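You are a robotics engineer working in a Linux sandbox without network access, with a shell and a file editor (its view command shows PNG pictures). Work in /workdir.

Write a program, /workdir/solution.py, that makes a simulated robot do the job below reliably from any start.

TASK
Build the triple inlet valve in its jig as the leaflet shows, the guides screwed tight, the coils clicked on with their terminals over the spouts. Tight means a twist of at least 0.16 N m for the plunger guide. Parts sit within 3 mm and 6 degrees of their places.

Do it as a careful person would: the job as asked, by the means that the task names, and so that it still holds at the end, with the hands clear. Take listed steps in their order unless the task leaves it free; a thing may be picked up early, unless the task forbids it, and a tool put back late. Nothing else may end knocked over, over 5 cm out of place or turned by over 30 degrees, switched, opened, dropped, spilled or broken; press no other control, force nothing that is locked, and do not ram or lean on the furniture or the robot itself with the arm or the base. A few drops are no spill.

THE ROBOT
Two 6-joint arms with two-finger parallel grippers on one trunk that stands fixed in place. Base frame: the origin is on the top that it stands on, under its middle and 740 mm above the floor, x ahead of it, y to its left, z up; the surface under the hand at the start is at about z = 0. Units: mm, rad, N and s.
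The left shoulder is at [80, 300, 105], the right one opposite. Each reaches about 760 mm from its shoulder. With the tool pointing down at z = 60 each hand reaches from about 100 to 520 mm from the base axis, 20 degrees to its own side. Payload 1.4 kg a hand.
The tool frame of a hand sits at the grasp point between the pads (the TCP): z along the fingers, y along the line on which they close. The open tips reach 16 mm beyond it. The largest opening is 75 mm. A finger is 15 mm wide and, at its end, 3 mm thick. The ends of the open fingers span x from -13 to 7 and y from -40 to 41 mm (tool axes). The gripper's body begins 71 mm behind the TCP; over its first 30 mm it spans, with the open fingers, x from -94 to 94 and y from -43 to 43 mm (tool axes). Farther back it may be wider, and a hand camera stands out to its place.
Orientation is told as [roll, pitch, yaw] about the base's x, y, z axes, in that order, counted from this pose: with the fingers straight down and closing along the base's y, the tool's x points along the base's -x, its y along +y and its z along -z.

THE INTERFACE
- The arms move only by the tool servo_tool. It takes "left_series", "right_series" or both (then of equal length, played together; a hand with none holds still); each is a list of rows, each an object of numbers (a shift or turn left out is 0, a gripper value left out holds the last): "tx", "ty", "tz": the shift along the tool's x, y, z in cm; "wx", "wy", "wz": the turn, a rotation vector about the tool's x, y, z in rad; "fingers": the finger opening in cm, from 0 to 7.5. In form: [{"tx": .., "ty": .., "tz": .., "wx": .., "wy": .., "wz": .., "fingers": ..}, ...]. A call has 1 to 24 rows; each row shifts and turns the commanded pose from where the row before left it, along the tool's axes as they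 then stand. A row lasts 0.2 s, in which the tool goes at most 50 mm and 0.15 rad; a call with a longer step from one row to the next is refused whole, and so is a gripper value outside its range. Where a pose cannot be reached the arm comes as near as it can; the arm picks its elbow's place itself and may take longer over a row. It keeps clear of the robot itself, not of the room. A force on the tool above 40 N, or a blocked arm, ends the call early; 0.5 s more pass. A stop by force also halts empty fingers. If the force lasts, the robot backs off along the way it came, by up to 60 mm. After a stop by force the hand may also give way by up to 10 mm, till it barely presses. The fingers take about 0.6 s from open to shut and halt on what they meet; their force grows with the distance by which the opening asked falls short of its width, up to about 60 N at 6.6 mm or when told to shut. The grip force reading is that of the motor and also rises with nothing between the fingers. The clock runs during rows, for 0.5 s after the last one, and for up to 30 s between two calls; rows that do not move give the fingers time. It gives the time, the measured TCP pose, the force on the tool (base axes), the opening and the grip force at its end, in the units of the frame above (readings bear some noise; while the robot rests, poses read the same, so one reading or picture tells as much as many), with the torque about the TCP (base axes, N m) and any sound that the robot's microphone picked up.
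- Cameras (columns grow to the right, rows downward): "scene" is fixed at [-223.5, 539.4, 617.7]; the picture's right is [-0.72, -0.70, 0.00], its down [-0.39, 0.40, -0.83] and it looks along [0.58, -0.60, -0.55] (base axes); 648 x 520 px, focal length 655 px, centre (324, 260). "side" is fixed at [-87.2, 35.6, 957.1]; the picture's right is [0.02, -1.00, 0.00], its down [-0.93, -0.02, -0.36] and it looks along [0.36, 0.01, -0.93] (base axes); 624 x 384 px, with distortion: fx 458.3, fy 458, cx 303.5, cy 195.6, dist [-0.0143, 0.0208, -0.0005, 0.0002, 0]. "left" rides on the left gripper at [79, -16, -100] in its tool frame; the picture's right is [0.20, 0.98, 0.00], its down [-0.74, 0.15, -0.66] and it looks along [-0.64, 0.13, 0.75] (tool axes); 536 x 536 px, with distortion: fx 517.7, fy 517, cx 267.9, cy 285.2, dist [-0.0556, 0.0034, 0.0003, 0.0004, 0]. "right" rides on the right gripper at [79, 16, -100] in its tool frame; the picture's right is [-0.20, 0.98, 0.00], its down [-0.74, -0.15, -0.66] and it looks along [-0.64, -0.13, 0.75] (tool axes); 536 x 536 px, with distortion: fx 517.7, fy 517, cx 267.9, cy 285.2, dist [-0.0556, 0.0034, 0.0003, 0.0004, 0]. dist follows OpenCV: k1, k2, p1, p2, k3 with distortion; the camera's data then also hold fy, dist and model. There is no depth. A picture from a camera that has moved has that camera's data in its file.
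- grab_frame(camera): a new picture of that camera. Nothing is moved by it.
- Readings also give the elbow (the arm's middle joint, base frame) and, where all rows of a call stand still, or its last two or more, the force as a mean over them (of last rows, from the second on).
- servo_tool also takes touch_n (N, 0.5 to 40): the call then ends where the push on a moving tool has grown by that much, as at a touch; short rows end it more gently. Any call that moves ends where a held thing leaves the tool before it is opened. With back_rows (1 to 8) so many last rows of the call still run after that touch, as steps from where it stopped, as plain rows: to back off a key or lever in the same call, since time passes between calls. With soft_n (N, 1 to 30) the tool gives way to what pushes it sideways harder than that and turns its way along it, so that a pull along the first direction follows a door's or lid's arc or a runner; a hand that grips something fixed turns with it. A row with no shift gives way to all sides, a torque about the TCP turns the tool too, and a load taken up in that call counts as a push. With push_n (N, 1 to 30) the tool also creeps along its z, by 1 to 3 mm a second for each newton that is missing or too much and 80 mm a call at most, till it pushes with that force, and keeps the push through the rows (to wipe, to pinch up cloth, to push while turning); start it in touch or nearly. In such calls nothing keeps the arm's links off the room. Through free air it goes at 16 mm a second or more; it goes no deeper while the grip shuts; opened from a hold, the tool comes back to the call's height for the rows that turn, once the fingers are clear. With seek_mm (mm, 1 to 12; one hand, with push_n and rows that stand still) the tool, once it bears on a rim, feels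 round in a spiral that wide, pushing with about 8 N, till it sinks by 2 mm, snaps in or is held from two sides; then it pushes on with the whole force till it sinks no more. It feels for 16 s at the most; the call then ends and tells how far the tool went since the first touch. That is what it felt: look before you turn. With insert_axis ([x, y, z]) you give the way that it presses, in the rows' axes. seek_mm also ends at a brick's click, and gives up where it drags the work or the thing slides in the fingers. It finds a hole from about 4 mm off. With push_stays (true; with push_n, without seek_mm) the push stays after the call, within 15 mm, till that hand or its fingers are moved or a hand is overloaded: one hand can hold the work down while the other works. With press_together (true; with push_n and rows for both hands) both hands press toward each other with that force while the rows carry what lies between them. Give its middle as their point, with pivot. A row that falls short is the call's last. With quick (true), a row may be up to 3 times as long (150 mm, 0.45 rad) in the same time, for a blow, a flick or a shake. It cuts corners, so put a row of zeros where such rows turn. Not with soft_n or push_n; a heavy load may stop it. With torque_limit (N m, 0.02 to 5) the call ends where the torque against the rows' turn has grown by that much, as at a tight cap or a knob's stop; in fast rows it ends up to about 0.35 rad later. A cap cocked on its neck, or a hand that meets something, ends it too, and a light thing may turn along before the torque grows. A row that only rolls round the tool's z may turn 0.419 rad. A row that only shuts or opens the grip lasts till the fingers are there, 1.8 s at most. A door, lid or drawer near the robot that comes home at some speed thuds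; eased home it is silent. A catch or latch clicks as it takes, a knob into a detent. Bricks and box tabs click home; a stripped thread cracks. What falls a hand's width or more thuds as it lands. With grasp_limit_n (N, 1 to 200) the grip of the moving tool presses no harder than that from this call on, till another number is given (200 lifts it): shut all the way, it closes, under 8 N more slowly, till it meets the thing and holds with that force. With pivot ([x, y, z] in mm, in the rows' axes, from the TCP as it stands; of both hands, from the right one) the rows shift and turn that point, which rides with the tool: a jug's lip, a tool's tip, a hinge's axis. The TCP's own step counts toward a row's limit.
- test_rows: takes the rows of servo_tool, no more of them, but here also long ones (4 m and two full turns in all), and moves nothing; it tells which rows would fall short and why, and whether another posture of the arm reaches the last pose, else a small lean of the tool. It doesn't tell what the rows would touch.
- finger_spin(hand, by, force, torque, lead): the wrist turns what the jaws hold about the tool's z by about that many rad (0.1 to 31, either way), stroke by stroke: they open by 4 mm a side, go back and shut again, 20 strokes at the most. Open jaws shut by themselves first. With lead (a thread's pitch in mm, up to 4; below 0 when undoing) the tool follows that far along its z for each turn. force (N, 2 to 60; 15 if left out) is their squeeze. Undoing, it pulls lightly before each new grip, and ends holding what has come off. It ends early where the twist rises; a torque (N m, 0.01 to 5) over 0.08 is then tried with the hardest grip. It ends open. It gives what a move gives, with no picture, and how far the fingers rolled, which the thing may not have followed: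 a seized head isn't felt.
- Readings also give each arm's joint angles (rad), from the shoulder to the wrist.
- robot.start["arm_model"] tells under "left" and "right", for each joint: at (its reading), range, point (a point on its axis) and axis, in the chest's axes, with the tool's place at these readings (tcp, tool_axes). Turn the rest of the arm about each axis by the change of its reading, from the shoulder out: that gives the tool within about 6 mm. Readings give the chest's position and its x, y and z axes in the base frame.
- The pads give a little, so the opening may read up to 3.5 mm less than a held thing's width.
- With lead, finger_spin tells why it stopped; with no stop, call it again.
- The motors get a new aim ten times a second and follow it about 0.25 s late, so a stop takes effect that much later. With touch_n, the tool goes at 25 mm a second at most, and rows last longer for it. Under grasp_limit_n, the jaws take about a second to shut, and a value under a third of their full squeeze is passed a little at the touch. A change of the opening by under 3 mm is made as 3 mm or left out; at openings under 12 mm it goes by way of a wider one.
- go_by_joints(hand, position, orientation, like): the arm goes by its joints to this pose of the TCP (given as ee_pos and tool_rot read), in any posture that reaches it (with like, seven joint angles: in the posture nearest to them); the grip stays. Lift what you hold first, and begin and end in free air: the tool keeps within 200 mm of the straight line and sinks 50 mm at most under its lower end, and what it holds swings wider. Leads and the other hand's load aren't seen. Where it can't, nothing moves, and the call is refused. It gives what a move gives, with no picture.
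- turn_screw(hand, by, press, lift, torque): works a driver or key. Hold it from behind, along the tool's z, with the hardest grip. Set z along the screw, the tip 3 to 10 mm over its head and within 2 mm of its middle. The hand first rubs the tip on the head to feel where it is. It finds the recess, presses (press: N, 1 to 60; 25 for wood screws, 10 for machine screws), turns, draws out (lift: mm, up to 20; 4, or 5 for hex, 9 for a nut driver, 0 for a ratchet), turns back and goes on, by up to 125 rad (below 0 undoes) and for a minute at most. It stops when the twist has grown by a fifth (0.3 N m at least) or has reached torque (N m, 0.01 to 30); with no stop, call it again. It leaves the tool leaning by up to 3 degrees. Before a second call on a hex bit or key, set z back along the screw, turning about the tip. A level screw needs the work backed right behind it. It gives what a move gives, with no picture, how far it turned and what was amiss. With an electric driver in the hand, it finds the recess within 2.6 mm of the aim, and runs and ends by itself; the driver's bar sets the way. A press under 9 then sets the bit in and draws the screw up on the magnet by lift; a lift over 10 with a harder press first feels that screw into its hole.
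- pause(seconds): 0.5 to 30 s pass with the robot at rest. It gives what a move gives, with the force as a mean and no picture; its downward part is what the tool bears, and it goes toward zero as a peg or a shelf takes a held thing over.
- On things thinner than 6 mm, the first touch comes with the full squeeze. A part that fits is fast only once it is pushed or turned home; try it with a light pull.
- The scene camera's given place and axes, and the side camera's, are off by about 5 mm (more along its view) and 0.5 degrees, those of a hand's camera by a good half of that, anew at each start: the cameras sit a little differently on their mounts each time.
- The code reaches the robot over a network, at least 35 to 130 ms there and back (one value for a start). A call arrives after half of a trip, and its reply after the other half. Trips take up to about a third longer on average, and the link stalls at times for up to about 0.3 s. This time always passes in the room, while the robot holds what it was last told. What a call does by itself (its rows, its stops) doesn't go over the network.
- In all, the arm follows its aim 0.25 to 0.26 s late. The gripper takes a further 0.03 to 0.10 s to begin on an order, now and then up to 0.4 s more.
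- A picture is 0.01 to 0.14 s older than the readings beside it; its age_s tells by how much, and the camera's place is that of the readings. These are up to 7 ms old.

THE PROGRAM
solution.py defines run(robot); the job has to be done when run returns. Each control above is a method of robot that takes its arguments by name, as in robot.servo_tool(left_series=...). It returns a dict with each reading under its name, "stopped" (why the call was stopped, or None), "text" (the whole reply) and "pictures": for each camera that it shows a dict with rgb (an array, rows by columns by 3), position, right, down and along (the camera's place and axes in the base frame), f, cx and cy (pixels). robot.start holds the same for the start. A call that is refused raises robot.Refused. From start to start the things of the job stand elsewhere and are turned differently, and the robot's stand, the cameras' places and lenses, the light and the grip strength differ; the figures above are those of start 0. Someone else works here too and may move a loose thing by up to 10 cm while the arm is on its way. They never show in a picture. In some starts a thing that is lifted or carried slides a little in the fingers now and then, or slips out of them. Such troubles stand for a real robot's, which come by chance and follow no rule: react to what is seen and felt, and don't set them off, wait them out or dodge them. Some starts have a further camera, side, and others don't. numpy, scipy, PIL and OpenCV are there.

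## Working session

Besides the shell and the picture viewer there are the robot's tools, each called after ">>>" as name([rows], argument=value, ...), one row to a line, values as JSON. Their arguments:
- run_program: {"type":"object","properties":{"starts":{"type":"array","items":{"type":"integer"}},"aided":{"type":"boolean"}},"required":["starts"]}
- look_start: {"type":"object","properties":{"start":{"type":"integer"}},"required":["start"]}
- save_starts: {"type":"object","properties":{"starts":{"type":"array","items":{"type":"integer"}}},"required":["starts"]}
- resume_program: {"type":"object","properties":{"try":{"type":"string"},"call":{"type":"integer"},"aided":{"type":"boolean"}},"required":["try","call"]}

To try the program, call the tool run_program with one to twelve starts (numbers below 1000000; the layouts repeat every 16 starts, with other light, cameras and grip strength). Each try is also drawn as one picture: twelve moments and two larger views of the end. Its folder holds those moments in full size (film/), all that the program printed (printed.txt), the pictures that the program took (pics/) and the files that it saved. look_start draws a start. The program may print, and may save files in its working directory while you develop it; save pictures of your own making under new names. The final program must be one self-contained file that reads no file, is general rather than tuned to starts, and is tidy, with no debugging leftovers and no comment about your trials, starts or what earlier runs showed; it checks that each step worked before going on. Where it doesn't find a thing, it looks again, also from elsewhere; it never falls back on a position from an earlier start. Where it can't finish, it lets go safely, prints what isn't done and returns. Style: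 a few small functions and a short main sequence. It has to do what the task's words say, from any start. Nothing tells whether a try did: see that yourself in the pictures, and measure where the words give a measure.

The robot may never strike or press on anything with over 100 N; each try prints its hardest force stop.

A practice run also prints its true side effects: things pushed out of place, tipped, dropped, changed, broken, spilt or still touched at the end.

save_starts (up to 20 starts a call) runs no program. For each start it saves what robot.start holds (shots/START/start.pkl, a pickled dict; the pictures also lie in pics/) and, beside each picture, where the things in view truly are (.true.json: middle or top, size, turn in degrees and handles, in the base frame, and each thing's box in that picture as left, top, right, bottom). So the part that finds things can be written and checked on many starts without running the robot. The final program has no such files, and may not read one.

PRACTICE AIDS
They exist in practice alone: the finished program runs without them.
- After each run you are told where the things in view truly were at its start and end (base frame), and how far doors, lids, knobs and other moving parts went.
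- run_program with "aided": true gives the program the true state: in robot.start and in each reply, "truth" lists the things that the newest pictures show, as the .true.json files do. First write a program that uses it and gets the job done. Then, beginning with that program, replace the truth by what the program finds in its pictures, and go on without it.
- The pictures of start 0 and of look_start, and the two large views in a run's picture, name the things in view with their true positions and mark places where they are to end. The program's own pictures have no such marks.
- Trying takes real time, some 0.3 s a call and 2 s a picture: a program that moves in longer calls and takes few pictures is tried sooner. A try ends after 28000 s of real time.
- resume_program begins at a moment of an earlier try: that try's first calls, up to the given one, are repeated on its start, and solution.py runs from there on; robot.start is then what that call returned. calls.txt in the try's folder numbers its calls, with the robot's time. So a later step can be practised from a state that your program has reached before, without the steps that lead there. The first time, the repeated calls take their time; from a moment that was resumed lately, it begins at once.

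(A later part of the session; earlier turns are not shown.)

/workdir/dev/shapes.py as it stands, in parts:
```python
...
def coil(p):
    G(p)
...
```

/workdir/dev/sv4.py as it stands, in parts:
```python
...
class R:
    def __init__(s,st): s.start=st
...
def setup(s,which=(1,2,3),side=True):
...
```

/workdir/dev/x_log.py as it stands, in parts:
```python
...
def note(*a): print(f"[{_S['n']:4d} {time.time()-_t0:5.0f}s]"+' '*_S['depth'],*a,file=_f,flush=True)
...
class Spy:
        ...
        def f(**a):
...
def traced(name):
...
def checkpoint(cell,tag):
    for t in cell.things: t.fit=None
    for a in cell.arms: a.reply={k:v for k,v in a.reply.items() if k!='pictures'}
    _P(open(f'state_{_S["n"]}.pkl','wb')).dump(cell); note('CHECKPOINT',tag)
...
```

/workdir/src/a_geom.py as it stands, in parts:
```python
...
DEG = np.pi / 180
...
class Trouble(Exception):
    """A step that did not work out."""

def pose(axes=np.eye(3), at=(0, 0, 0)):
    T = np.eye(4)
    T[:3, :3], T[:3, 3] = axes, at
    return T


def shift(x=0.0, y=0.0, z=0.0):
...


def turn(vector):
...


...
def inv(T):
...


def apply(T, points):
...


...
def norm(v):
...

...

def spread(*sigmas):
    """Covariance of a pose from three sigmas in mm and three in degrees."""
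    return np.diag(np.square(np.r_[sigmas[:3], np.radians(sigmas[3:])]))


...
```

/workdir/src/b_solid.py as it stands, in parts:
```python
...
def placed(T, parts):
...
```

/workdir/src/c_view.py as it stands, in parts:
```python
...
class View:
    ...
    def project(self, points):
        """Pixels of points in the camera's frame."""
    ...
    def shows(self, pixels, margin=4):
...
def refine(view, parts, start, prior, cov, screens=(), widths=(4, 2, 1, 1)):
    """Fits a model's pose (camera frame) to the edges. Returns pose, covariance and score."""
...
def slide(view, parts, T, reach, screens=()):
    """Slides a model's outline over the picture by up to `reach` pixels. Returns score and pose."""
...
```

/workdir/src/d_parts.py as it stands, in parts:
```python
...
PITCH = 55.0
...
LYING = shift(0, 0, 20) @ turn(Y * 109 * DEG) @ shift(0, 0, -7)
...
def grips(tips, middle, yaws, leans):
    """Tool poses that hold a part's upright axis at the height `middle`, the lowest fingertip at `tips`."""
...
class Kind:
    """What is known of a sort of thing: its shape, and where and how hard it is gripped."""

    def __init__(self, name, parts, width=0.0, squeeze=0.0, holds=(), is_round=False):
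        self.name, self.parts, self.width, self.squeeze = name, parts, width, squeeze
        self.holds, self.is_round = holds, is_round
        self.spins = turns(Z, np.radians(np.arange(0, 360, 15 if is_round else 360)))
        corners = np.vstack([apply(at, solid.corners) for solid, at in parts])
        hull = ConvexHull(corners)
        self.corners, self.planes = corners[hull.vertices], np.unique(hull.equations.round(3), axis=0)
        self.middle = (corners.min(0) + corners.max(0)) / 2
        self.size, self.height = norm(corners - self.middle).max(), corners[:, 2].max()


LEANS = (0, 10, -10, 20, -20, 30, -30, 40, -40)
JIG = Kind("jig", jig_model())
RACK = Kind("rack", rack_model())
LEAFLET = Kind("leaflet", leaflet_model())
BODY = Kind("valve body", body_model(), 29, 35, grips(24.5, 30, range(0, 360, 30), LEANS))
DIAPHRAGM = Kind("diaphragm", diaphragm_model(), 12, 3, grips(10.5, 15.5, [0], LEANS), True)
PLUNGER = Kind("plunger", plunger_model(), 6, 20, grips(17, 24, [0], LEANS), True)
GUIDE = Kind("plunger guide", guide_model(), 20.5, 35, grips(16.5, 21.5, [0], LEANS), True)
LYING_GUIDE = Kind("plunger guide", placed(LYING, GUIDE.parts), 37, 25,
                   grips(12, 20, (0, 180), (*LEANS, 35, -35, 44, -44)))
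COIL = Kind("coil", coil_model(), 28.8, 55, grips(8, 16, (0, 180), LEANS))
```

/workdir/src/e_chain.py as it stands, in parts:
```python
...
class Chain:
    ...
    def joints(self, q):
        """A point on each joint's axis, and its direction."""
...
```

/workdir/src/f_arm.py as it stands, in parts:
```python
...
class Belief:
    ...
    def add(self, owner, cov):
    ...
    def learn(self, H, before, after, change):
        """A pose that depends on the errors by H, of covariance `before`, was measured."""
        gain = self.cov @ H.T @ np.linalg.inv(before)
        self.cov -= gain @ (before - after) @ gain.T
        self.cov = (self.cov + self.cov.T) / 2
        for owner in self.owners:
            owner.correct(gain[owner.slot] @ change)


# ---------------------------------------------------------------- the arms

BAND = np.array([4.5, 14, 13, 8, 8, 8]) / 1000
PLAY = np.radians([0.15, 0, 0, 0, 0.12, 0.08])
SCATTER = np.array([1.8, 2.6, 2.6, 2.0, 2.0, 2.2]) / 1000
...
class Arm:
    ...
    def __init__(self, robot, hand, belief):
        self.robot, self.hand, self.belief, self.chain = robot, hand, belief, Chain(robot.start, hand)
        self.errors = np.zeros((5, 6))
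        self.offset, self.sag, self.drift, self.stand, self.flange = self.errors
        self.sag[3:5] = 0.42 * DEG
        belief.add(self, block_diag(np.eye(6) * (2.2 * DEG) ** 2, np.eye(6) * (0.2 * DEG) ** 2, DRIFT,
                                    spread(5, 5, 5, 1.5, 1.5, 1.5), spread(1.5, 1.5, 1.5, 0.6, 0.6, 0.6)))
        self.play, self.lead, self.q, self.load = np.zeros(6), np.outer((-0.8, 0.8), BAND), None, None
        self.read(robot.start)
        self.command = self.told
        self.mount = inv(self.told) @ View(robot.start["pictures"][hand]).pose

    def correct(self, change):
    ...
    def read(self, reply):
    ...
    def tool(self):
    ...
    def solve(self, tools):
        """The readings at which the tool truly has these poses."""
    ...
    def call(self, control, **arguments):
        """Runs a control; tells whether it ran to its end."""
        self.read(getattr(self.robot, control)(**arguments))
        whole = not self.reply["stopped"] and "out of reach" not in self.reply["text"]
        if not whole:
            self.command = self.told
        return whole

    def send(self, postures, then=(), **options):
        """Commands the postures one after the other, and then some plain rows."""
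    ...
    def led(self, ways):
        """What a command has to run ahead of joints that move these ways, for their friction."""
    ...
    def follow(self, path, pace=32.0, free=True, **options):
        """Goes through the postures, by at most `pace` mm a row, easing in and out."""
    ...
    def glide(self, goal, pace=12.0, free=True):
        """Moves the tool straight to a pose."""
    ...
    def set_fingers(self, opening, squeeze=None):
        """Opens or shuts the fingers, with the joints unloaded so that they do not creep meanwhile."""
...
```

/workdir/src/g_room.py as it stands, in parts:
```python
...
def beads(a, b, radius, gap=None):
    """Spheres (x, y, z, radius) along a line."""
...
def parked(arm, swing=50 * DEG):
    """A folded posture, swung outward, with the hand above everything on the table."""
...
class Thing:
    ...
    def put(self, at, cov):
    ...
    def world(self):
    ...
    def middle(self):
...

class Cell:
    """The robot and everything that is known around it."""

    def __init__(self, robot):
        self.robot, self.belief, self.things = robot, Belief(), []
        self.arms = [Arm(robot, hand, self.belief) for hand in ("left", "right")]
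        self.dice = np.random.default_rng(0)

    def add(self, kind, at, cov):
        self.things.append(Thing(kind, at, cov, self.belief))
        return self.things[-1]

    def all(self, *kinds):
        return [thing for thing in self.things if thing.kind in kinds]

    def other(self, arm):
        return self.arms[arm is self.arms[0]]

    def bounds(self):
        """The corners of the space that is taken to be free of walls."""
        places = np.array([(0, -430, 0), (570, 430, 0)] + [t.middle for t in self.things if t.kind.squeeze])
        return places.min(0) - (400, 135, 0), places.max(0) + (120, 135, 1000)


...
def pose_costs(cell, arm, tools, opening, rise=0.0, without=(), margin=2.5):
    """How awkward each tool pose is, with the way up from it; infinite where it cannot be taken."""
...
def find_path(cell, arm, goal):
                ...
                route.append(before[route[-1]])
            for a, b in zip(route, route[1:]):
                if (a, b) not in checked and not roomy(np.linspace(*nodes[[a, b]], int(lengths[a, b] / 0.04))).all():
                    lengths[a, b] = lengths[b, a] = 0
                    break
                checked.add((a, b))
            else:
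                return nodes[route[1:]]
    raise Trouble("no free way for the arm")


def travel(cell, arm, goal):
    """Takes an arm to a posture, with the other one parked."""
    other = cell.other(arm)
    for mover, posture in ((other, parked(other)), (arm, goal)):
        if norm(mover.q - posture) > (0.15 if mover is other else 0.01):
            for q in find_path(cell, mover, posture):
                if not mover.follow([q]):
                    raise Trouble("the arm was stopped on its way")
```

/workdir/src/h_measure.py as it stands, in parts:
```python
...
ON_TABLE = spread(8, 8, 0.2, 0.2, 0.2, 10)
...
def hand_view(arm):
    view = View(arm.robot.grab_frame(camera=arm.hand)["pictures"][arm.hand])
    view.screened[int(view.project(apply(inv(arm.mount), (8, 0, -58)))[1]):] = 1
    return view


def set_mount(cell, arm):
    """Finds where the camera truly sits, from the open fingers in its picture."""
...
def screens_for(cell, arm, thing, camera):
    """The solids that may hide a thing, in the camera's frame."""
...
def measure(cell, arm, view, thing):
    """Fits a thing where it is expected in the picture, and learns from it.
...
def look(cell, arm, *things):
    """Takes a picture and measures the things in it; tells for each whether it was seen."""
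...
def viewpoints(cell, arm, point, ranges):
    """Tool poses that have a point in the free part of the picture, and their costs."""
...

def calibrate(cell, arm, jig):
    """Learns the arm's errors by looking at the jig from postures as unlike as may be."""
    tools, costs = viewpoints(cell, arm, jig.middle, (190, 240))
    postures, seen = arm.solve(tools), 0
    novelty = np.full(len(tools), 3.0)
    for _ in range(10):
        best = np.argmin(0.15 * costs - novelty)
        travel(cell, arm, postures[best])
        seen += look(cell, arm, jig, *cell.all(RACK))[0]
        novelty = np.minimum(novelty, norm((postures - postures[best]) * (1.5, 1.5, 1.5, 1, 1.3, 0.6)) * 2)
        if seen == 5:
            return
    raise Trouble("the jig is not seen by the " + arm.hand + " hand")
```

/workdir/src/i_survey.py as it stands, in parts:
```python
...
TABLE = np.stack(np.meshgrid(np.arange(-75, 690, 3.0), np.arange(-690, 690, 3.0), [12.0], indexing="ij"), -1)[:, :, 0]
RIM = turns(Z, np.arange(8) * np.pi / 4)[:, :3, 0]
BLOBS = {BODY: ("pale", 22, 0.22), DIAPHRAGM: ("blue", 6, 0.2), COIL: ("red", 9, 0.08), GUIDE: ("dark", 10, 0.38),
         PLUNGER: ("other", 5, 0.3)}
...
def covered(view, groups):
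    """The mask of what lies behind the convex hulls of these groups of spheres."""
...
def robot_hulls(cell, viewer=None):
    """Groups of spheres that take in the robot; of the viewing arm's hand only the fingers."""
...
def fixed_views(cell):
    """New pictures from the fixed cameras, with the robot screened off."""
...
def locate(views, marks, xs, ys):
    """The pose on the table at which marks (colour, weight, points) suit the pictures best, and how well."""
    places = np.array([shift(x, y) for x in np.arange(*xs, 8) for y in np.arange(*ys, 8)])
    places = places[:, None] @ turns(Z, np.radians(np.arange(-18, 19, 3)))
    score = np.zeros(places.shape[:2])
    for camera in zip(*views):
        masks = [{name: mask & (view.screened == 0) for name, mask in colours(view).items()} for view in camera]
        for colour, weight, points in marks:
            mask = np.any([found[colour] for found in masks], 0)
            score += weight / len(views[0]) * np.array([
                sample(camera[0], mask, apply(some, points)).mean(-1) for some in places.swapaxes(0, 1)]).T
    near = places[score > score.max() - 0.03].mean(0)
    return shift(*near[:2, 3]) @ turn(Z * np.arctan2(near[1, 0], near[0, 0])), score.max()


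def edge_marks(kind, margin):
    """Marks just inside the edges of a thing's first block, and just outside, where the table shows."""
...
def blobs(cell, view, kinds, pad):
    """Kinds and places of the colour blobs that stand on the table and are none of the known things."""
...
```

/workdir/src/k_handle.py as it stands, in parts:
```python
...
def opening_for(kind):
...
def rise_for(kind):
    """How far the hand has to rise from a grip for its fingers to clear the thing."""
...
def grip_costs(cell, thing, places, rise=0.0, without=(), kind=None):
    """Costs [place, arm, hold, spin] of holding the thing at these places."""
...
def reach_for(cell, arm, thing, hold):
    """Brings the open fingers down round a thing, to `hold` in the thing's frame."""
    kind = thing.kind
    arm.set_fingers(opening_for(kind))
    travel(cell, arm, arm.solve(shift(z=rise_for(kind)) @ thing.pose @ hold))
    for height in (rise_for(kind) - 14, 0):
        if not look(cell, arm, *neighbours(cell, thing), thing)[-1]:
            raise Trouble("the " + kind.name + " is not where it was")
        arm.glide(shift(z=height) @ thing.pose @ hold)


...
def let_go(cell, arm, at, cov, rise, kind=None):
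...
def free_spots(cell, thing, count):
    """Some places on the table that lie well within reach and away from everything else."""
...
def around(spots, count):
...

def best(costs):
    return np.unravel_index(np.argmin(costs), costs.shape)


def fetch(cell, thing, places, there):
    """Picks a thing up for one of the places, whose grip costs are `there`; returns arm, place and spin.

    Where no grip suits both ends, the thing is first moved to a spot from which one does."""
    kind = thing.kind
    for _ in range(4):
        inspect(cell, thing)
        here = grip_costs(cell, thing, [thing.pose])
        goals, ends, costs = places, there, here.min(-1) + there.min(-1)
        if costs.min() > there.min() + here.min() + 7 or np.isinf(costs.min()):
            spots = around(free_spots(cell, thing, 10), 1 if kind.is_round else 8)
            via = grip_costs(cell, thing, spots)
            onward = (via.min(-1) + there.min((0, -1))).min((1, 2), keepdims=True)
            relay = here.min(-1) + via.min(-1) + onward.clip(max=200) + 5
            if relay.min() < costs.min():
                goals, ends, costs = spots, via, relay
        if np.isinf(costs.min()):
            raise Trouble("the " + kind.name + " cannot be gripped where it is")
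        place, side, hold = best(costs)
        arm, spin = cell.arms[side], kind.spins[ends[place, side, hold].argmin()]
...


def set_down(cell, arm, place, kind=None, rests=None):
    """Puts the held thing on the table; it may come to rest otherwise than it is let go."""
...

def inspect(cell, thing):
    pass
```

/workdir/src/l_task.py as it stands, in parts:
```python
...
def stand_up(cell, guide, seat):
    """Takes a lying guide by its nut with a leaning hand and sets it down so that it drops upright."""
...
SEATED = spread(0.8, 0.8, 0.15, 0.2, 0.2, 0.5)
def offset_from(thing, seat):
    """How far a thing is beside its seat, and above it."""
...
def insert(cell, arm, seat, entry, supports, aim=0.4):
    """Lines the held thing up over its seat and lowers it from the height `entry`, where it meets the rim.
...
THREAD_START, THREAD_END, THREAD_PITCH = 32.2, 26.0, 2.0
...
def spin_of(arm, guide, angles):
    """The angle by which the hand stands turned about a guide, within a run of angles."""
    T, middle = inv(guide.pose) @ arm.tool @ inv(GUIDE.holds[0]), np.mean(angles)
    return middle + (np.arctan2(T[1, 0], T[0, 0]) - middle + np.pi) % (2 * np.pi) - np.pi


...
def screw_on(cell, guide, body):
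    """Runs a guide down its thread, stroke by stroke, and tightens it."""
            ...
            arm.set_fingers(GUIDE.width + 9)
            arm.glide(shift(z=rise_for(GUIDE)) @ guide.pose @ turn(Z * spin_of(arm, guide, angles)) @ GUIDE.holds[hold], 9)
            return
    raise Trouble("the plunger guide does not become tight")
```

```bash
cd /workdir && python3 - <<'EOF'
import re
def sub(p,a,b,n=1):
    s=open(p).read(); assert a in s,(p,a); open(p,'w').write(s.replace(a,b,n))
sub('src/i_survey.py','BODY: ("pale", 22, 0.22)','BODY: ("pale", 22, 0.33)')
# kinds
sub('src/d_parts.py','''    def __init__(self, name, parts, width=0.0, squeeze=0.0, holds=(), is_round=False):
        self.name, self.parts, self.width, self.squeeze = name, parts, width, squeeze
        self.holds, self.is_round = holds, is_round
''','''    def __init__(self, name, parts, width=0.0, squeeze=0.0, holds=(), is_round=False):
        self.name, self.parts, self.width, self.squeeze = name, parts, width, squeeze
        self.holds, self.is_round, self.upright, self.rests = holds, is_round, self, [self]
''')
sub('src/d_parts.py','''        self.size, self.height = norm(corners - self.middle).max(), corners[:, 2].max()
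''','''        self.size, self.height = norm(corners - self.middle).max(), corners[:, 2].max()

    def lying(self, lie, width, squeeze, holds):
        """Adds a way in which the thing may lie on the table."""
        kind = Kind(self.name, placed(lie, self.parts), width, squeeze, holds)
        kind.upright, kind.lie = self, lie
        self.rests.append(kind)
        return kind
''')
sub('src/d_parts.py','''LYING_GUIDE = Kind("plunger guide", placed(LYING, GUIDE.parts), 37, 25,
                   grips(12, 20, (0, 180), (*LEANS, 35, -35, 44, -44)))''','''LYING_GUIDE = GUIDE.lying(LYING, 37, 25, grips(12, 20, (0, 180), (*LEANS, 35, -35, 44, -44)))''')
sub('src/f_arm.py','''        for owner in self.owners:
            owner.correct(gain[owner.slot] @ change)
''','''        for owner in self.owners:
            owner.correct(gain[owner.slot] @ change)

    def pin(self, owner):
        """Takes a pose as exact from now on, so that all else is known relative to it."""
        H = np.eye(len(self.cov))[owner.slot]
        self.learn(H, H @ self.cov @ H.T, 1e-10 * np.eye(6), np.zeros(6))
''')
sub('src/f_arm.py','''        whole = not self.reply["stopped"] and''','''        self.snapped |= "snap" in self.reply["text"]
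        whole = not self.reply["stopped"] and''')
sub('src/f_arm.py','''        self.read(robot.start)
        self.command = self.told
''','''        self.read(robot.start)
        self.command, self.snapped = self.told, False
''')
sub('src/g_room.py','''        self.dice = np.random.default_rng(0)
''','''        self.lost, self.floor, self.dice = [], UNKNOWN_HEIGHT, np.random.default_rng(0)
''')
sub('src/g_room.py','''class Cell:
''','''UNKNOWN_HEIGHT = 35.0


class Cell:
''')
sub('src/g_room.py','''    def other(self, arm):''','''    def lose(self, thing):
        """Notes that a thing has to be looked for, near where it was last."""
        self.things.remove(thing)
        self.lost.append((thing.kind.upright, thing.middle * (1, 1, 0)))

    def other(self, arm):''')
sub('src/g_room.py','''        return places.min(0) - (400, 135, 0), places.max(0) + (120, 135, 1000)''','''        return np.r_[places.min(0)[:2] - (400, 135), self.floor], places.max(0) + (120, 135, 1000)''')
sub('src/h_measure.py','''    view.screened[int(view.project(apply(inv(arm.mount), (8, 0, -58)))[1]):] = 1
''','''    view.screened[int(view.project(apply(inv(arm.mount), (8, 0, -58)))[1]):] = 1
    view.pose = arm.tool @ arm.mount
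''')
sub('src/h_measure.py','''def calibrate(cell''','''def go_and_see(cell, point, ranges=(215, 270)):
    """Brings either hand's camera to bear on a point, each time a little otherwise; returns the arm."""
    tools, costs = zip(*(viewpoints(cell, arm, point, ranges) for arm in cell.arms))
    costs = [cost + 0.5 * norm(arm.solve(some) - arm.q) + 3 * (norm(arm.solve(some) - arm.q) < 0.5)
             + cell.dice.uniform(0, 2, len(cost)) for arm, some, cost in zip(cell.arms, tools, costs)]
    if np.isinf(np.min(costs)):
        raise Trouble("a place on the table cannot be seen")
    side, which = best(np.array(costs))
    travel(cell, cell.arms[side], cell.arms[side].solve(tools[side][which]))
    return cell.arms[side]


def calibrate(cell''')
sub('src/k_handle.py','''def best(costs):
    return np.unravel_index(np.argmin(costs), costs.shape)


''','')
sub('src/a_geom.py','''def spread(''','''def best(costs):
    return np.unravel_index(np.argmin(costs), costs.shape)


def yaw_of(T):
    return np.arctan2(T[1, 0], T[0, 0])


def spread(''')
sub('src/i_survey.py','np.arctan2(near[1, 0], near[0, 0])','yaw_of(near)')
sub('src/k_handle.py','''        inspect(cell, thing)
''','')
sub('src/k_handle.py','''def inspect(cell, thing):
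    pass


''','')
sub('src/k_handle.py','''            raise Trouble("the " + kind.name + " is not where it was")''','''            cell.lose(thing)
            raise Trouble("the " + kind.name + " is not where it was")''')
sub('src/l_task.py','''    T, middle = inv(guide.pose) @ arm.tool @ inv(GUIDE.holds[0]), np.mean(angles)
    return middle + (np.arctan2(T[1, 0], T[0, 0]) - middle + np.pi) % (2 * np.pi) - np.pi''','''    middle = np.mean(angles)
    return middle + yaw_of(turn(Z * -middle) @ inv(guide.pose) @ arm.tool @ inv(GUIDE.holds[0]))''')
EOF
cat > src/j_search.py <<'EOF'
# ---------------------------------------------------------------- taking stock

ROUGHLY = spread(12, 12, 0.2, 0.1, 0.1, 2.5)
FIXTURES = ((JIG, edge_marks(JIG, 8) + [("yellow", 0.3, beads((-42, -40, 8), (-42, 40, 8), 20)[:, :3])], (120, 420), 0.4),
            (RACK, edge_marks(RACK, 8) + [("dark", 0.5, beads((-50, 0, 8), (50, 0, 8), 20)[:, :3])], (120, 420), 0.4),
            (LEAFLET, edge_marks(LEAFLET, 8), (400, 730), 0.1))


def overview(cell, swings):
    """Pictures from the fixed cameras, with the folded arms swung now this way, now that."""
    views = []
    for swing in swings:
        for arm in cell.arms:
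            travel(cell, arm, parked(arm, swing * DEG))
        views.append(fixed_views(cell))
    return views


def survey(cell):
    """Finds the jig, the rack and the leaflet, and sets both arms against the jig."""
    views, mounted = [fixed_views(cell)], [set_mount(cell, arm) for arm in cell.arms]
    for swing in (0, 105, 50, -25, 80, 25):
        for side, arm in enumerate(cell.arms):
            if not arm.follow([parked(arm, swing * DEG)], 42):
                raise Trouble("the arm was stopped on its way")
            mounted[side] = mounted[side] or set_mount(cell, arm)
        views.append(fixed_views(cell))
        found = [locate(views, marks, xs, (-420, 420)) for _, marks, xs, _ in FIXTURES] if len(views) > 3 else []
        if found and all(score > least for (_, score), (*_, least) in zip(found, FIXTURES)):
            break
    else:
        raise Trouble("the jig, the rack or the leaflet is not in sight")
    jig, rack, _ = (cell.add(kind, at, ROUGHLY) for (kind, *_), (at, _) in zip(FIXTURES, found))
    for arm in cell.arms:
        calibrate(cell, arm, jig)
    cell.belief.pin(jig)
    cell.lost = [(kind, jig.middle * (1, 1, 0)) for kind in (BODY, *3 * (DIAPHRAGM, PLUNGER, GUIDE, COIL))]
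    cell.hints = [blob for some in views for view in some for blob in blobs(cell, view, (BODY, DIAPHRAGM, GUIDE, COIL), 14)]


def identify(cell, arm, view, kind, place):
    """Tries the ways in which a part may lie near a place, and keeps the best if it fits the picture."""
    thing, to_camera = cell.add(kind, shift(*place), ON_TABLE), inv(arm.tool @ arm.mount)
    screens = screens_for(cell, arm, thing, inv(to_camera))
    reach = (12 + kind.size / 4) * view.K[0, 0] / norm(apply(to_camera, place))
    tries = [(rest, to_camera @ shift(*place) @ turn(Z * yaw) @ shift(*-rest.middle[:2]))
             for rest in kind.rests for yaw in np.arange(0, 360, 360 if rest.is_round else 7.5) * DEG]
    tries = sorted(((*slide(view, rest.parts, guess, reach, screens), rest, guess) for rest, guess in tries),
                   key=lambda found: -found[0])
    fits = [(refine(view, rest.parts, start, guess, spread(15, 15, 1.5, 0.7, 0.7, 10), screens, (4, 3, 2, 1, 1)), rest)
            for _, start, rest, guess in tries[:6]]
    (fit, _, score), thing.kind = max(fits, key=lambda found: found[0][2])
    thing.fits = fits
    at = inv(to_camera) @ fit
    thing.put(shift(*at[:2, 3]) @ turn(Z * yaw_of(at)), spread(4, 4, 0.2, 0.2, 0.2, 3))
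    return keep_if_seen(cell, arm, view, thing, score > 0.45)


def keep_if_seen(cell, arm, view, thing, likely=True):
    if likely and measure(cell, arm, view, thing):
        lost = [entry for entry in cell.lost if entry[0] is not thing.kind.upright]
        cell.lost = lost + [entry for entry in cell.lost if entry[0] is thing.kind.upright][1:]
        return True
    cell.things.remove(thing)
    return False


def is_known(cell, kind, place):
    return any(norm((t.middle - place)[:2]) < (t.kind.size + 8 if t.kind is BODY else 35)
               for t in cell.things if t.kind.upright in (kind, BODY))


def search_at(cell, point):
    """Looks at a point and takes stock of the lost parts round it; returns a test for what was well in sight."""
    arm = go_and_see(cell, point + 12 * Z)
    view = hand_view(arm)
    view.screened |= covered(view, robot_hulls(cell, arm))
    for thing in cell.all(JIG, RACK, LEAFLET):
        measure(cell, arm, view, thing)
    view.pose = arm.tool @ arm.mount

    def in_sight(place, size=25):
        rim = apply(inv(view.pose), place + 12 * Z + 0.8 * size * RIM)
        return norm(place - point) < 30 or (view.shows(view.project(rim)).all() and norm(rim).max() < 370)

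    for hole in (rack.pose @ shift(x, 0, 5) for rack in cell.all(RACK) for x in (-40, 0, 40)):
        if PLUNGER in dict(cell.lost) and in_sight(hole[:3, 3], 10) and not is_known(cell, PLUNGER, hole[:3, 3]):
            keep_if_seen(cell, arm, view, cell.add(PLUNGER, hole, spread(1, 1, 0.2, 1.5, 1.5, 1)))
    for kind in BLOBS:
        for _, place in blobs(cell, view, [kind], 4) if kind in dict(cell.lost) else ():
            if not in_sight(place, kind.size):
                cell.hints.append((kind, place))
            elif kind in dict(cell.lost) and not is_known(cell, kind, place):
                identify(cell, arm, view, kind, place)
    cell.hints = [(kind, place) for kind, place in cell.hints if not in_sight(place, kind.size)]
    return in_sight


def find_parts(cell):
    """Looks for the lost parts: where colour blobs hint at them, and then all over the table."""
    unseen = [place * (1, 1, 0) for place in TABLE[25::22, 10::22].reshape(-1, 3)]
    cell.hints += [(PLUNGER, rack.pose[:3, 3]) for rack in cell.all(RACK)]
    while cell.lost and unseen:
        cell.floor = UNKNOWN_HEIGHT
        hints = [place for kind, place in cell.hints if kind in dict(cell.lost) and not is_known(cell, kind, place)]
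        if hints:
            point = max(hints, key=lambda place: np.sum(norm(hints - place) < 30))
        else:
            point = min(unseen, key=lambda place: norm(place - cell.lost[0][1]))
        try:
            in_sight = search_at(cell, point)
        except Unreachable:
            cell.hints = [hint for hint in cell.hints if norm(hint[1] - point) > 30]
            unseen = [place for place in unseen if norm(place - point) > 30]
        else:
            unseen = [place for place in unseen if not in_sight(place)]
    if cell.lost:
        raise Trouble("a " + cell.lost[0][0].name + " is nowhere to be seen")
    cell.floor, cell.hints = 0.0, []


EOF
cat > src/m_main.py <<'EOF'


STIFFNESS = np.array([80, 80, 80, 20, 10, 10.0])  # N m / rad


def click(arm, coil):
    """Presses the held coil straight down, harder step by step, till it is heard to snap on."""
    for force in range(4, 37, 4):
        if not arm.snapped:
            points, axes = arm.chain.joints(arm.q)
            torques = np.cross(axes, coil.world[:3, 3] - points) @ Z * -force / 1000
            arm.send([arm.q + arm.led(0) + torques / STIFFNESS] * 3)
    if not arm.snapped:
        raise Trouble("the coil does not click on")


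def take(cell, kind, seat):
    """The loose part of a kind that is easiest to grip, standing upright."""
    loose = [thing for thing in cell.all(*kind.rests) if not thing.done]
    thing = min(loose, key=lambda t: grip_costs(cell, t, [t.pose]).min() + cell.dice.uniform(0, 2))
    if thing.kind is not kind:
        stand_up(cell, thing, seat)
    return thing


def confirm(cell, arm, thing, seat, supports):
    """Checks that a thing that was let go sits in its seat, from elsewhere if need be."""
    for tries_left in (2, 1, 0):
        if look(cell, arm, *supports, thing)[-1]:
            twist = 0 if thing.kind.is_round else yaw_of(inv(seat()) @ thing.pose)
            if offset_from(thing, seat())[0] < 2 and abs(twist) < 4 * DEG:
                thing.done = True
                return
        elif not tries_left:
            cell.lose(thing)
        if tries_left:
            arm = go_and_see(cell, thing.middle, (170, 210))
    raise Trouble("the " + thing.kind.name + " does not sit in its place")


def fit(cell, kind, seat, entry, supports):
    """Takes a loose part, puts it into its seat and checks it there."""
    thing = take(cell, kind, seat())
    arm, _, spin = fetch(cell, thing, [seat()], grip_costs(cell, thing, [seat()], entry + 14, supports))
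    arm.snapped = False
    insert(cell, arm, lambda: seat() @ spin, entry, supports)
    if kind is COIL:
        click(arm, thing)
    let_go(cell, arm, seat() @ spin, SEATED, rise_for(kind))
    confirm(cell, arm, thing, seat, supports)


def stack(cell, y):
    """The jig, the body and what has been fitted to the body's cup at y."""
    body = cell.all(BODY)[0]
    return [*cell.all(JIG), body, *(t for t in cell.all(DIAPHRAGM, PLUNGER, GUIDE)
                                    if t.done and offset_from(t, body.pose @ shift(0, y))[0] < 10)]


def fit_body(cell):
    jig = cell.all(JIG)[0]
    fit(cell, BODY, lambda: jig.pose @ shift(z=8), 12, [jig])


def fit_diaphragm(cell, y):
    below = stack(cell, y)
    fit(cell, DIAPHRAGM, lambda: below[1].pose @ shift(0, y, 26), 8, below)


def fit_plunger(cell, y):
    below = stack(cell, y)
    fit(cell, PLUNGER, lambda: pose(below[1].pose[:3, :3], apply(below[2].pose, 10 * Z)), 9.2, below)


def fit_guide(cell, y):
    below = stack(cell, y)
    fit(cell, GUIDE, lambda: below[1].pose @ shift(0, y, THREAD_START), 35 - 0, below)
    for enclosed in below[2:]:
        cell.things.remove(enclosed)


def screw_guide(cell, y):
    jig, body, guide = stack(cell, y)
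    arm = screw_on(cell, guide, body)
    guide.put(body.pose @ shift(0, y, THREAD_END) @ turn(Z * yaw_of(inv(body.pose) @ guide.pose)), SEATED)
    confirm(cell, arm, guide, lambda: body.pose @ shift(0, y, THREAD_END), [jig, body])


def fit_coil(cell, y):
    below = stack(cell, y)
    fit(cell, COIL, lambda: pose(below[1].pose[:3, :3], apply(below[2].pose, 24.6 * Z)), 26, below)


CUPS = {"right": -PITCH, "middle": 0.0, "left": PITCH}
STEPS = [("put the valve body in the jig", fit_body, ())] + [
    (words.format(cup), action, (y,))
    for stage in ([("put in the {} diaphragm", fit_diaphragm)], [("put in the {} plunger", fit_plunger)],
                  [("set on the {} guide", fit_guide), ("screw the {} guide tight", screw_guide)],
                  [("click on the {} coil", fit_coil)])
    for cup, y in CUPS.items() for words, action in stage]


def free_hands(cell):
    """Puts down what the hands hold, or notes it as lost, and lifts them clear."""
    for arm in cell.arms:
        thing = arm.load
        if thing and arm.opening > thing.kind.width / 2 - 2:
            rise(arm, 40)
            spots = around(free_spots(cell, thing, 8), 12)
            costs = pose_costs(cell, arm, spots @ inv(thing.pose), opening_for(thing.kind), 50, [thing], 0)
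            set_down(cell, arm, spots[np.argmin(costs)])
        elif thing:
            cell.lose(thing)
            arm.load = None
        if arm.tool[2, 3] < 130:
            arm.set_fingers(min(75, arm.opening + 9))
            rise(arm, 50)
        arm.set_fingers(75)


def rise(arm, height):
    arm.glide(shift(z=height) @ arm.tool, 8)


def persist(cell, action, arguments):
    """Does a step; after a mishap it frees the hands, finds the parts again and starts the step anew."""
    for tries_left in range(5, -1, -1):
        try:
            find_parts(cell)
            return action(cell, *arguments)
        except Trouble:
            free_hands(cell)
            if not tries_left:
                raise


def run(robot):
    cell, steps = Cell(robot), list(STEPS)
    try:
        survey(cell)
        while steps:
            persist(cell, *steps[0][1:])
            steps.pop(0)
        for arm in cell.arms:
            travel(cell, arm, parked(arm))
    except (Trouble, robot.Refused) as trouble:
        print(f"Stopped, as {trouble}. Not done:", "; ".join(words for words, *_ in steps))
EOF
python3 - <<'EOF'
def sub(p,a,b,n=1):
    s=open(p).read(); assert a in s,(p,a); open(p,'w').write(s.replace(a,b,n))
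sub('/workdir/src/a_geom.py','''def pose(axes''','''class Unreachable(Trouble):
    """A place that the arms cannot get to."""


def pose(axes''')
sub('/workdir/src/h_measure.py','raise Trouble("a place on the table','raise Unreachable("a place on the table')
sub('/workdir/src/g_room.py','raise Trouble("no free way','raise Unreachable("no free way')
sub('/workdir/src/g_room.py','self.lost, self.floor, self.dice = [], UNKNOWN_HEIGHT','self.lost, self.hints, self.floor, self.dice = [], [], UNKNOWN_HEIGHT')
sub('/workdir/src/l_task.py','''GUIDE.holds[hold], 9)
            return
''','''GUIDE.holds[hold], 9)
            return arm
''')
s=open('/workdir/src/j_search.py').read(); a=s.index('def overview'); b=s.index('def survey'); open('/workdir/src/j_search.py','w').write(s[:a]+s[b:])
EOF
cat > dev/x_s1.py <<'EOF'
for n in 'survey calibrate find_parts search_at'.split(): traced(n)
_id=identify
def identify(cell,arm,view,kind,place):
    n=len(cell.belief.owners); t0=time.time(); r=_id(cell,arm,view,kind,place); t=cell.belief.owners[n]; cam=arm.tool@arm.mount
    note('identify',kind.name,place.round(),r,f'{time.time()-t0:.1f}s',[(k is not kind,round(np.degrees(yaw_of(cam@f[0]))),round(f[2],2)) for f,k in t.fits]); return r
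def report(cell):
    T={}
    for t in cell.robot.start['truth']: T[(t['name'],*t['centre'])]=t
    for th in cell.things:
        c=[t for t in T.values() if t['name']==th.kind.name]
        if not c: note('REPORT',th.kind.name,th.middle.round(),round(np.degrees(yaw_of(th.pose)),1)); continue
        t=min(c,key=lambda t:norm(th.middle-t['centre'])); note('REPORT',th.kind.name,th.middle.round(),(th.middle-t['centre']).round(),'' if th.kind.is_round else round((np.degrees(yaw_of(th.pose))-t['yaw']-(0 if th.kind is LYING_GUIDE else 90)+180)%360-180))
def run(robot):
  try:
    cell=Cell(Spy(robot)); survey(cell); checkpoint(cell,'surveyed'); find_parts(cell); report(cell); checkpoint(cell,'found')
  except Exception: note(traceback.format_exc())
EOF
sed -i 's/    for t in cell.things: t.fit=None/    for t in cell.belief.owners: t.fit=t.fits=None/' dev/x_log.py
python3 build.py x_log x_s1 && python3 dev/sv5.py 0 | cut -c1-90 | head -3
cat > dev/sv6.py <<'EOF'
exec(open('/workdir/dev/sv4.py').read().rsplit('if __name__',1)[0])
for s in range(16,32):
  o=[]
  for side in (0,1):
    cell,V,T,L=setup(s,side=side)
    F=[locate(V,m,xs,(-420,420)) for _,m,xs,_ in FIXTURES]
    o.append(f"{(F[1][0]-F[0][0])[:2,3].round()} {np.degrees(yaw_of(F[1][0])):.0f} {np.array([f[1] for f in F])}")
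  print(s,*o)
EOF
python3 dev/sv6.py
```

```text
1702 lines
16 0.6s jig [11.  0.] 0.0 s=1.28 leaf [12.  7.] 2.0 s=0.24 14 MISS [('plunger guide', [2.0
17 0.5s jig [-5. -4.] 0.0 s=1.09 leaf [-1.  2.] 1.0 s=0.31 14 MISS [] FALSE 0 / 29 []
18 0.5s jig [ 3. -4.] 0.0 s=1.23 leaf [ -3. -17.] 1.0 s=0.29 14 MISS [] FALSE 1 / 27 ['gui
16 [  13. -164.] -1 [1.25 1.3  0.26] [   8. -164.] -3 [1.01 1.39 0.25]
17 [   8. -164.] 0 [1.17 1.41 0.31] [   8. -168.] 0 [1.17 1.32 0.34]
18 [   8. -160.] 0 [1.24 1.07 0.25] [   8. -160.] 0 [1.21 1.26 0.24]
19 [   8. -165.] 0 [1.15 1.13 0.27] [   2. -160.] -0 [0.86 1.04 0.15]
20 [   8. -168.] -2 [1.03 1.37 0.26] [   8. -168.] -2 [0.87 1.16 0.27]
21 [  14. -163.] -1 [1.23 1.18 0.27] [   8. -168.] 0 [1.25 1.27 0.3 ]
22 [   8. -160.] 0 [1.24 1.31 0.22] [  32. -160.] 3 [0.62 0.91 0.14]
23 [  13. -168.] -1 [1.28 1.31 0.22] [  12. -168.] 0 [0.86 1.11 0.14]
24 [   8. -168.] 0 [1.26 1.44 0.2 ] [  11. -160.] 0 [0.78 1.25 0.3 ]
25 [  13. -164.] 1 [1.3  1.31 0.3 ] [   8. -168.] -1 [1.06 1.17 0.23]
26 [   8. -168.] 0 [1.18 1.16 0.26] [  19. -166.] 3 [0.56 0.94 0.22]
27 [   8. -160.] -2 [1.3  1.37 0.28] [   8. -163.] 1 [1.09 1.19 0.39]
28 [  11. -168.] -2 [1.15 1.18 0.32] [  16. -168.] 2 [0.5  0.99 0.25]
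29 [   8. -168.] 0 [1.3  1.19 0.25] [   8. -160.] 0 [1.12 1.3  0.34]
30 [  16. -168.] 0 [1.27 1.5  0.19] [  12. -168.] 0 [0.84 1.13 0.25]
31 [  12. -168.] 2 [1.3  1.34 0.39] [  16. -164.] 0 [1.24 1.33 0.37]
```

>>> run_program(starts=[0,3,6,8,10,12], aided=true)

```text
start 0: the program ran to its end; ended at 188 s after 79 calls; force stops 0; side effects: none; picture: runs/021_start0/film.png
truly, at the start (base frame, mm): valve body middle [411.0, 148.0, 17.0], turned 88.0 degrees; diaphragm middle [306.0, 261.0, 10.0], turned 57.0 degrees; plunger middle [225.0, -215.0, 20.0], turned -90.0 degrees; diaphragm middle [341.0, 316.0, 10.0], turned 179.0 degrees; plunger middle [265.0, -215.0, 20.0], turned -90.0 degrees; diaphragm middle [85.0, -32.0, 10.0], turned 27.0 degrees; plunger middle [305.0, -215.0, 20.0], turned -90.0 degrees; plunger guide middle [2.0, -111.0, 14.0], turned 14.0 degrees; coil middle [375.0, -294.0, 12.0], turned 89.0 degrees; plunger guide middle [343.0, 16.0, 14.0], turned -43.0 degrees; coil middle [105.0, -134.0, 12.0], turned -143.0 degrees; plunger guide middle [148.0, -72.0, 14.0], turned -95.0 degrees; coil middle [253.0, -328.0, 12.0], turned 144.0 degrees; leaflet middle [601.0, -79.0, 133.0], turned -91.0 degrees
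truly, at the end (base frame, mm): valve body middle [411.0, 148.0, 17.0], turned 88.0 degrees; diaphragm middle [306.0, 261.0, 10.0], turned 57.0 degrees; plunger middle [225.0, -215.0, 20.0], turned -90.0 degrees; diaphragm middle [341.0, 316.0, 10.0], turned 179.0 degrees; plunger middle [265.0, -215.0, 20.0], turned -90.0 degrees; diaphragm middle [85.0, -32.0, 10.0], turned 27.0 degrees; plunger guide middle [2.0, -111.0, 14.0], turned 14.0 degrees; coil middle [375.0, -294.0, 12.0], turned 89.0 degrees; plunger guide middle [343.0, 16.0, 14.0], turned -43.0 degrees; coil middle [105.0, -134.0, 12.0], turned -143.0 degrees; plunger guide middle [148.0, -72.0, 14.0], turned -95.0 degrees; coil middle [253.0, -328.0, 12.0], turned 144.0 degrees; leaflet middle [601.0, -79.0, 133.0], turned -91.0 degrees

start 3: the program ran to its end; ended at 168 s after 78 calls; force stops 0; side effects: none; picture: runs/021_start3/film.png
truly, at the start (base frame, mm): valve body middle [213.0, 322.0, 17.0], turned -136.0 degrees; diaphragm middle [413.0, 40.0, 10.0], turned 57.0 degrees; diaphragm middle [429.0, -25.0, 10.0], turned 20.0 degrees; diaphragm middle [344.0, 202.0, 10.0], turned -14.0 degrees; plunger middle [355.0, -265.0, 20.0], turned -90.0 degrees; plunger guide middle [184.0, -193.0, 14.0], turned -146.0 degrees; coil middle [258.0, -346.0, 12.0], turned -125.0 degrees; plunger guide middle [210.0, 14.0, 14.0], turned -159.0 degrees; coil middle [476.0, -351.0, 12.0], turned -16.0 degrees; plunger guide middle [443.0, -500.0, 14.0], turned 111.0 degrees; coil middle [422.0, -102.0, 12.0], turned -100.0 degrees; leaflet middle [623.0, -166.0, 133.0], turned -86.0 degrees
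truly, at the end (base frame, mm): valve body middle [213.0, 322.0, 17.0], turned -136.0 degrees; diaphragm middle [413.0, 40.0, 10.0], turned 57.0 degrees; plunger middle [275.0, -265.0, 20.0], turned -90.0 degrees; diaphragm middle [429.0, -25.0, 10.0], turned 20.0 degrees; plunger middle [315.0, -265.0, 20.0], turned -90.0 degrees; diaphragm middle [344.0, 202.0, 10.0], turned -14.0 degrees; plunger middle [355.0, -265.0, 20.0], turned -90.0 degrees; plunger guide middle [184.0, -193.0, 14.0], turned -146.0 degrees; coil middle [258.0, -346.0, 12.0], turned -125.0 degrees; plunger guide middle [210.0, 14.0, 14.0], turned -159.0 degrees; coil middle [476.0, -351.0, 12.0], turned -16.0 degrees; plunger guide middle [443.0, -500.0, 14.0], turned 111.0 degrees; coil middle [422.0, -102.0, 12.0], turned -100.0 degrees; leaflet middle [623.0, -166.0, 133.0], turned -86.0 degrees

start 6: the program ran to its end; ended at 284 s after 121 calls; force stops 0; side effects: none; picture: runs/021_start6/film.png
truly, at the start (base frame, mm): valve body middle [175.0, -53.0, 17.0], turned 170.0 degrees; diaphragm middle [403.0, 264.0, 10.0], turned -165.0 degrees; diaphragm middle [360.0, 390.0, 10.0], turned 50.0 degrees; diaphragm middle [353.0, 170.0, 10.0], turned -50.0 degrees; plunger guide middle [343.0, -400.0, 14.0], turned 151.0 degrees; coil middle [139.0, -364.0, 12.0], turned -85.0 degrees; plunger guide middle [439.0, -24.0, 14.0], turned -63.0 degrees; coil middle [355.0, -292.0, 12.0], turned 99.0 degrees; plunger guide middle [466.0, -190.0, 14.0], turned -43.0 degrees; coil middle [322.0, -235.0, 12.0], turned 158.0 degrees; leaflet middle [641.0, -58.0, 133.0], turned -98.0 degrees
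truly, at the end (base frame, mm): valve body middle [175.0, -53.0, 17.0], turned 170.0 degrees; diaphragm middle [403.0, 264.0, 10.0], turned -165.0 degrees; diaphragm middle [360.0, 390.0, 10.0], turned 50.0 degrees; diaphragm middle [353.0, 170.0, 10.0], turned -50.0 degrees; plunger guide middle [343.0, -400.0, 14.0], turned 151.0 degrees; coil middle [139.0, -364.0, 12.0], turned -85.0 degrees; plunger guide middle [439.0, -24.0, 14.0], turned -63.0 degrees; coil middle [355.0, -292.0, 12.0], turned 99.0 degrees; plunger guide middle [466.0, -190.0, 14.0], turned -43.0 degrees; coil middle [322.0, -235.0, 12.0], turned 158.0 degrees

start 8: the program ran to its end; ended at 232 s after 95 calls; force stops 0; side effects: none; picture: runs/021_start8/film.png
truly, at the start (base frame, mm): valve body middle [30.0, 473.0, 17.0], turned 152.0 degrees; diaphragm middle [316.0, 237.0, 10.0], turned 172.0 degrees; diaphragm middle [5.0, 228.0, 10.0], turned 106.0 degrees; diaphragm middle [302.0, 300.0, 10.0], turned 43.0 degrees; plunger guide middle [457.0, -153.0, 14.0], turned -46.0 degrees; coil middle [113.0, -3.0, 12.0], turned -141.0 degrees; plunger guide middle [370.0, -190.0, 14.0], turned -49.0 degrees; coil middle [321.0, -31.0, 12.0], turned -39.0 degrees; plunger guide middle [134.0, -115.0, 14.0], turned -140.0 degrees; coil middle [316.0, 150.0, 12.0], turned 24.0 degrees; leaflet middle [466.0, 283.0, 133.0], turned -91.0 degrees
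truly, at the end (base frame, mm): valve body middle [30.0, 473.0, 17.0], turned 152.0 degrees; diaphragm middle [316.0, 237.0, 10.0], turned 172.0 degrees; plunger middle [175.0, 35.0, 20.0], turned -90.0 degrees; diaphragm middle [5.0, 228.0, 10.0], turned 106.0 degrees; plunger middle [215.0, 35.0, 20.0], turned -90.0 degrees; diaphragm middle [302.0, 300.0, 10.0], turned 43.0 degrees; plunger middle [255.0, 35.0, 20.0], turned -90.0 degrees; plunger guide middle [457.0, -153.0, 14.0], turned -46.0 degrees; coil middle [113.0, -3.0, 12.0], turned -141.0 degrees; plunger guide middle [370.0, -190.0, 14.0], turned -49.0 degrees; coil middle [321.0, -31.0, 12.0], turned -39.0 degrees; plunger guide middle [134.0, -115.0, 14.0], turned -140.0 degrees; coil middle [316.0, 150.0, 12.0], turned 24.0 degrees; leaflet middle [466.0, 283.0, 133.0], turned -91.0 degrees

start 10: the program ran to its end; ended at 94 s after 46 calls; force stops 0; side effects: none; picture: runs/021_start10/film.png
truly, at the start (base frame, mm): valve body middle [175.0, 102.0, 17.0], turned -165.0 degrees; diaphragm middle [176.0, -20.0, 10.0], turned 155.0 degrees; plunger middle [275.0, -265.0, 20.0], turned -90.0 degrees; diaphragm middle [227.0, 203.0, 10.0], turned -49.0 degrees; plunger middle [315.0, -265.0, 20.0], turned -90.0 degrees; diaphragm middle [365.0, 42.0, 10.0], turned 91.0 degrees; plunger middle [355.0, -265.0, 20.0], turned -90.0 degrees; plunger guide middle [441.0, -12.0, 14.0], turned 8.0 degrees; coil middle [397.0, -195.0, 12.0], turned 155.0 degrees; plunger guide middle [242.0, -143.0, 17.0], turned -48.0 degrees; coil middle [394.0, -361.0, 12.0], turned -23.0 degrees; plunger guide middle [177.0, -356.0, 14.0], turned 25.0 degrees; coil middle [251.0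, -493.0, 12.0], turned -70.0 degrees; leaflet middle [661.0, -29.0, 133.0], turned -87.0 degrees
truly, at the end (base frame, mm): valve body middle [175.0, 102.0, 17.0], turned -165.0 degrees; diaphragm middle [176.0, -20.0, 10.0], turned 155.0 degrees; plunger middle [275.0, -265.0, 20.0], turned -90.0 degrees; diaphragm middle [227.0, 203.0, 10.0], turned -49.0 degrees; plunger middle [315.0, -265.0, 20.0], turned -90.0 degrees; diaphragm middle [365.0, 42.0, 10.0], turned 91.0 degrees; plunger middle [355.0, -265.0, 20.0], turned -90.0 degrees; plunger guide middle [441.0, -12.0, 14.0], turned 8.0 degrees; coil middle [397.0, -195.0, 12.0], turned 155.0 degrees; plunger guide middle [242.0, -143.0, 17.0], turned -48.0 degrees; coil middle [394.0, -361.0, 12.0], turned -23.0 degrees; plunger guide middle [177.0, -356.0, 14.0], turned 25.0 degrees; coil middle [251.0, -493.0, 12.0], turned -70.0 degrees; leaflet middle [661.0, -29.0, 133.0], turned -87.0 degrees

start 12: the program ran to its end; ended at 149 s after 68 calls; force stops 0; side effects: none; picture: runs/021_start12/film.png
truly, at the start (base frame, mm): valve body middle [389.0, 187.0, 17.0], turned 88.0 degrees; diaphragm middle [185.0, -125.0, 10.0], turned -138.0 degrees; plunger middle [275.0, -265.0, 20.0], turned -90.0 degrees; diaphragm middle [417.0, 49.0, 10.0], turned 75.0 degrees; plunger middle [315.0, -265.0, 20.0], turned -90.0 degrees; diaphragm middle [393.0, -24.0, 10.0], turned 110.0 degrees; plunger middle [355.0, -265.0, 20.0], turned -90.0 degrees; plunger guide middle [268.0, -537.0, 14.0], turned 114.0 degrees; coil middle [436.0, -383.0, 12.0], turned 27.0 degrees; plunger guide middle [406.0, -171.0, 14.0], turned 161.0 degrees; coil middle [308.0, -485.0, 12.0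], turned -75.0 degrees; plunger guide middle [189.0, -251.0, 14.0], turned -91.0 degrees; coil middle [120.0, -465.0, 12.0], turned -116.0 degrees; leaflet middle [626.0, -30.0, 133.0], turned -100.0 degrees
truly, at the end (base frame, mm): valve body middle [389.0, 187.0, 17.0], turned 88.0 degrees; diaphragm middle [185.0, -125.0, 10.0], turned -138.0 degrees; plunger middle [275.0, -265.0, 20.0], turned -90.0 degrees; diaphragm middle [417.0, 49.0, 10.0], turned 75.0 degrees; plunger middle [315.0, -265.0, 20.0], turned -90.0 degrees; diaphragm middle [393.0, -24.0, 10.0], turned 110.0 degrees; plunger middle [355.0, -265.0, 20.0], turned -90.0 degrees; plunger guide middle [268.0, -537.0, 14.0], turned 114.0 degrees; coil middle [436.0, -383.0, 12.0], turned 27.0 degrees; plunger guide middle [406.0, -171.0, 14.0], turned 161.0 degrees; coil middle [308.0, -485.0, 12.0], turned -75.0 degrees; plunger guide middle [189.0, -251.0, 14.0], turned -91.0 degrees; coil middle [120.0, -465.0, 12.0], turned -116.0 degrees
```

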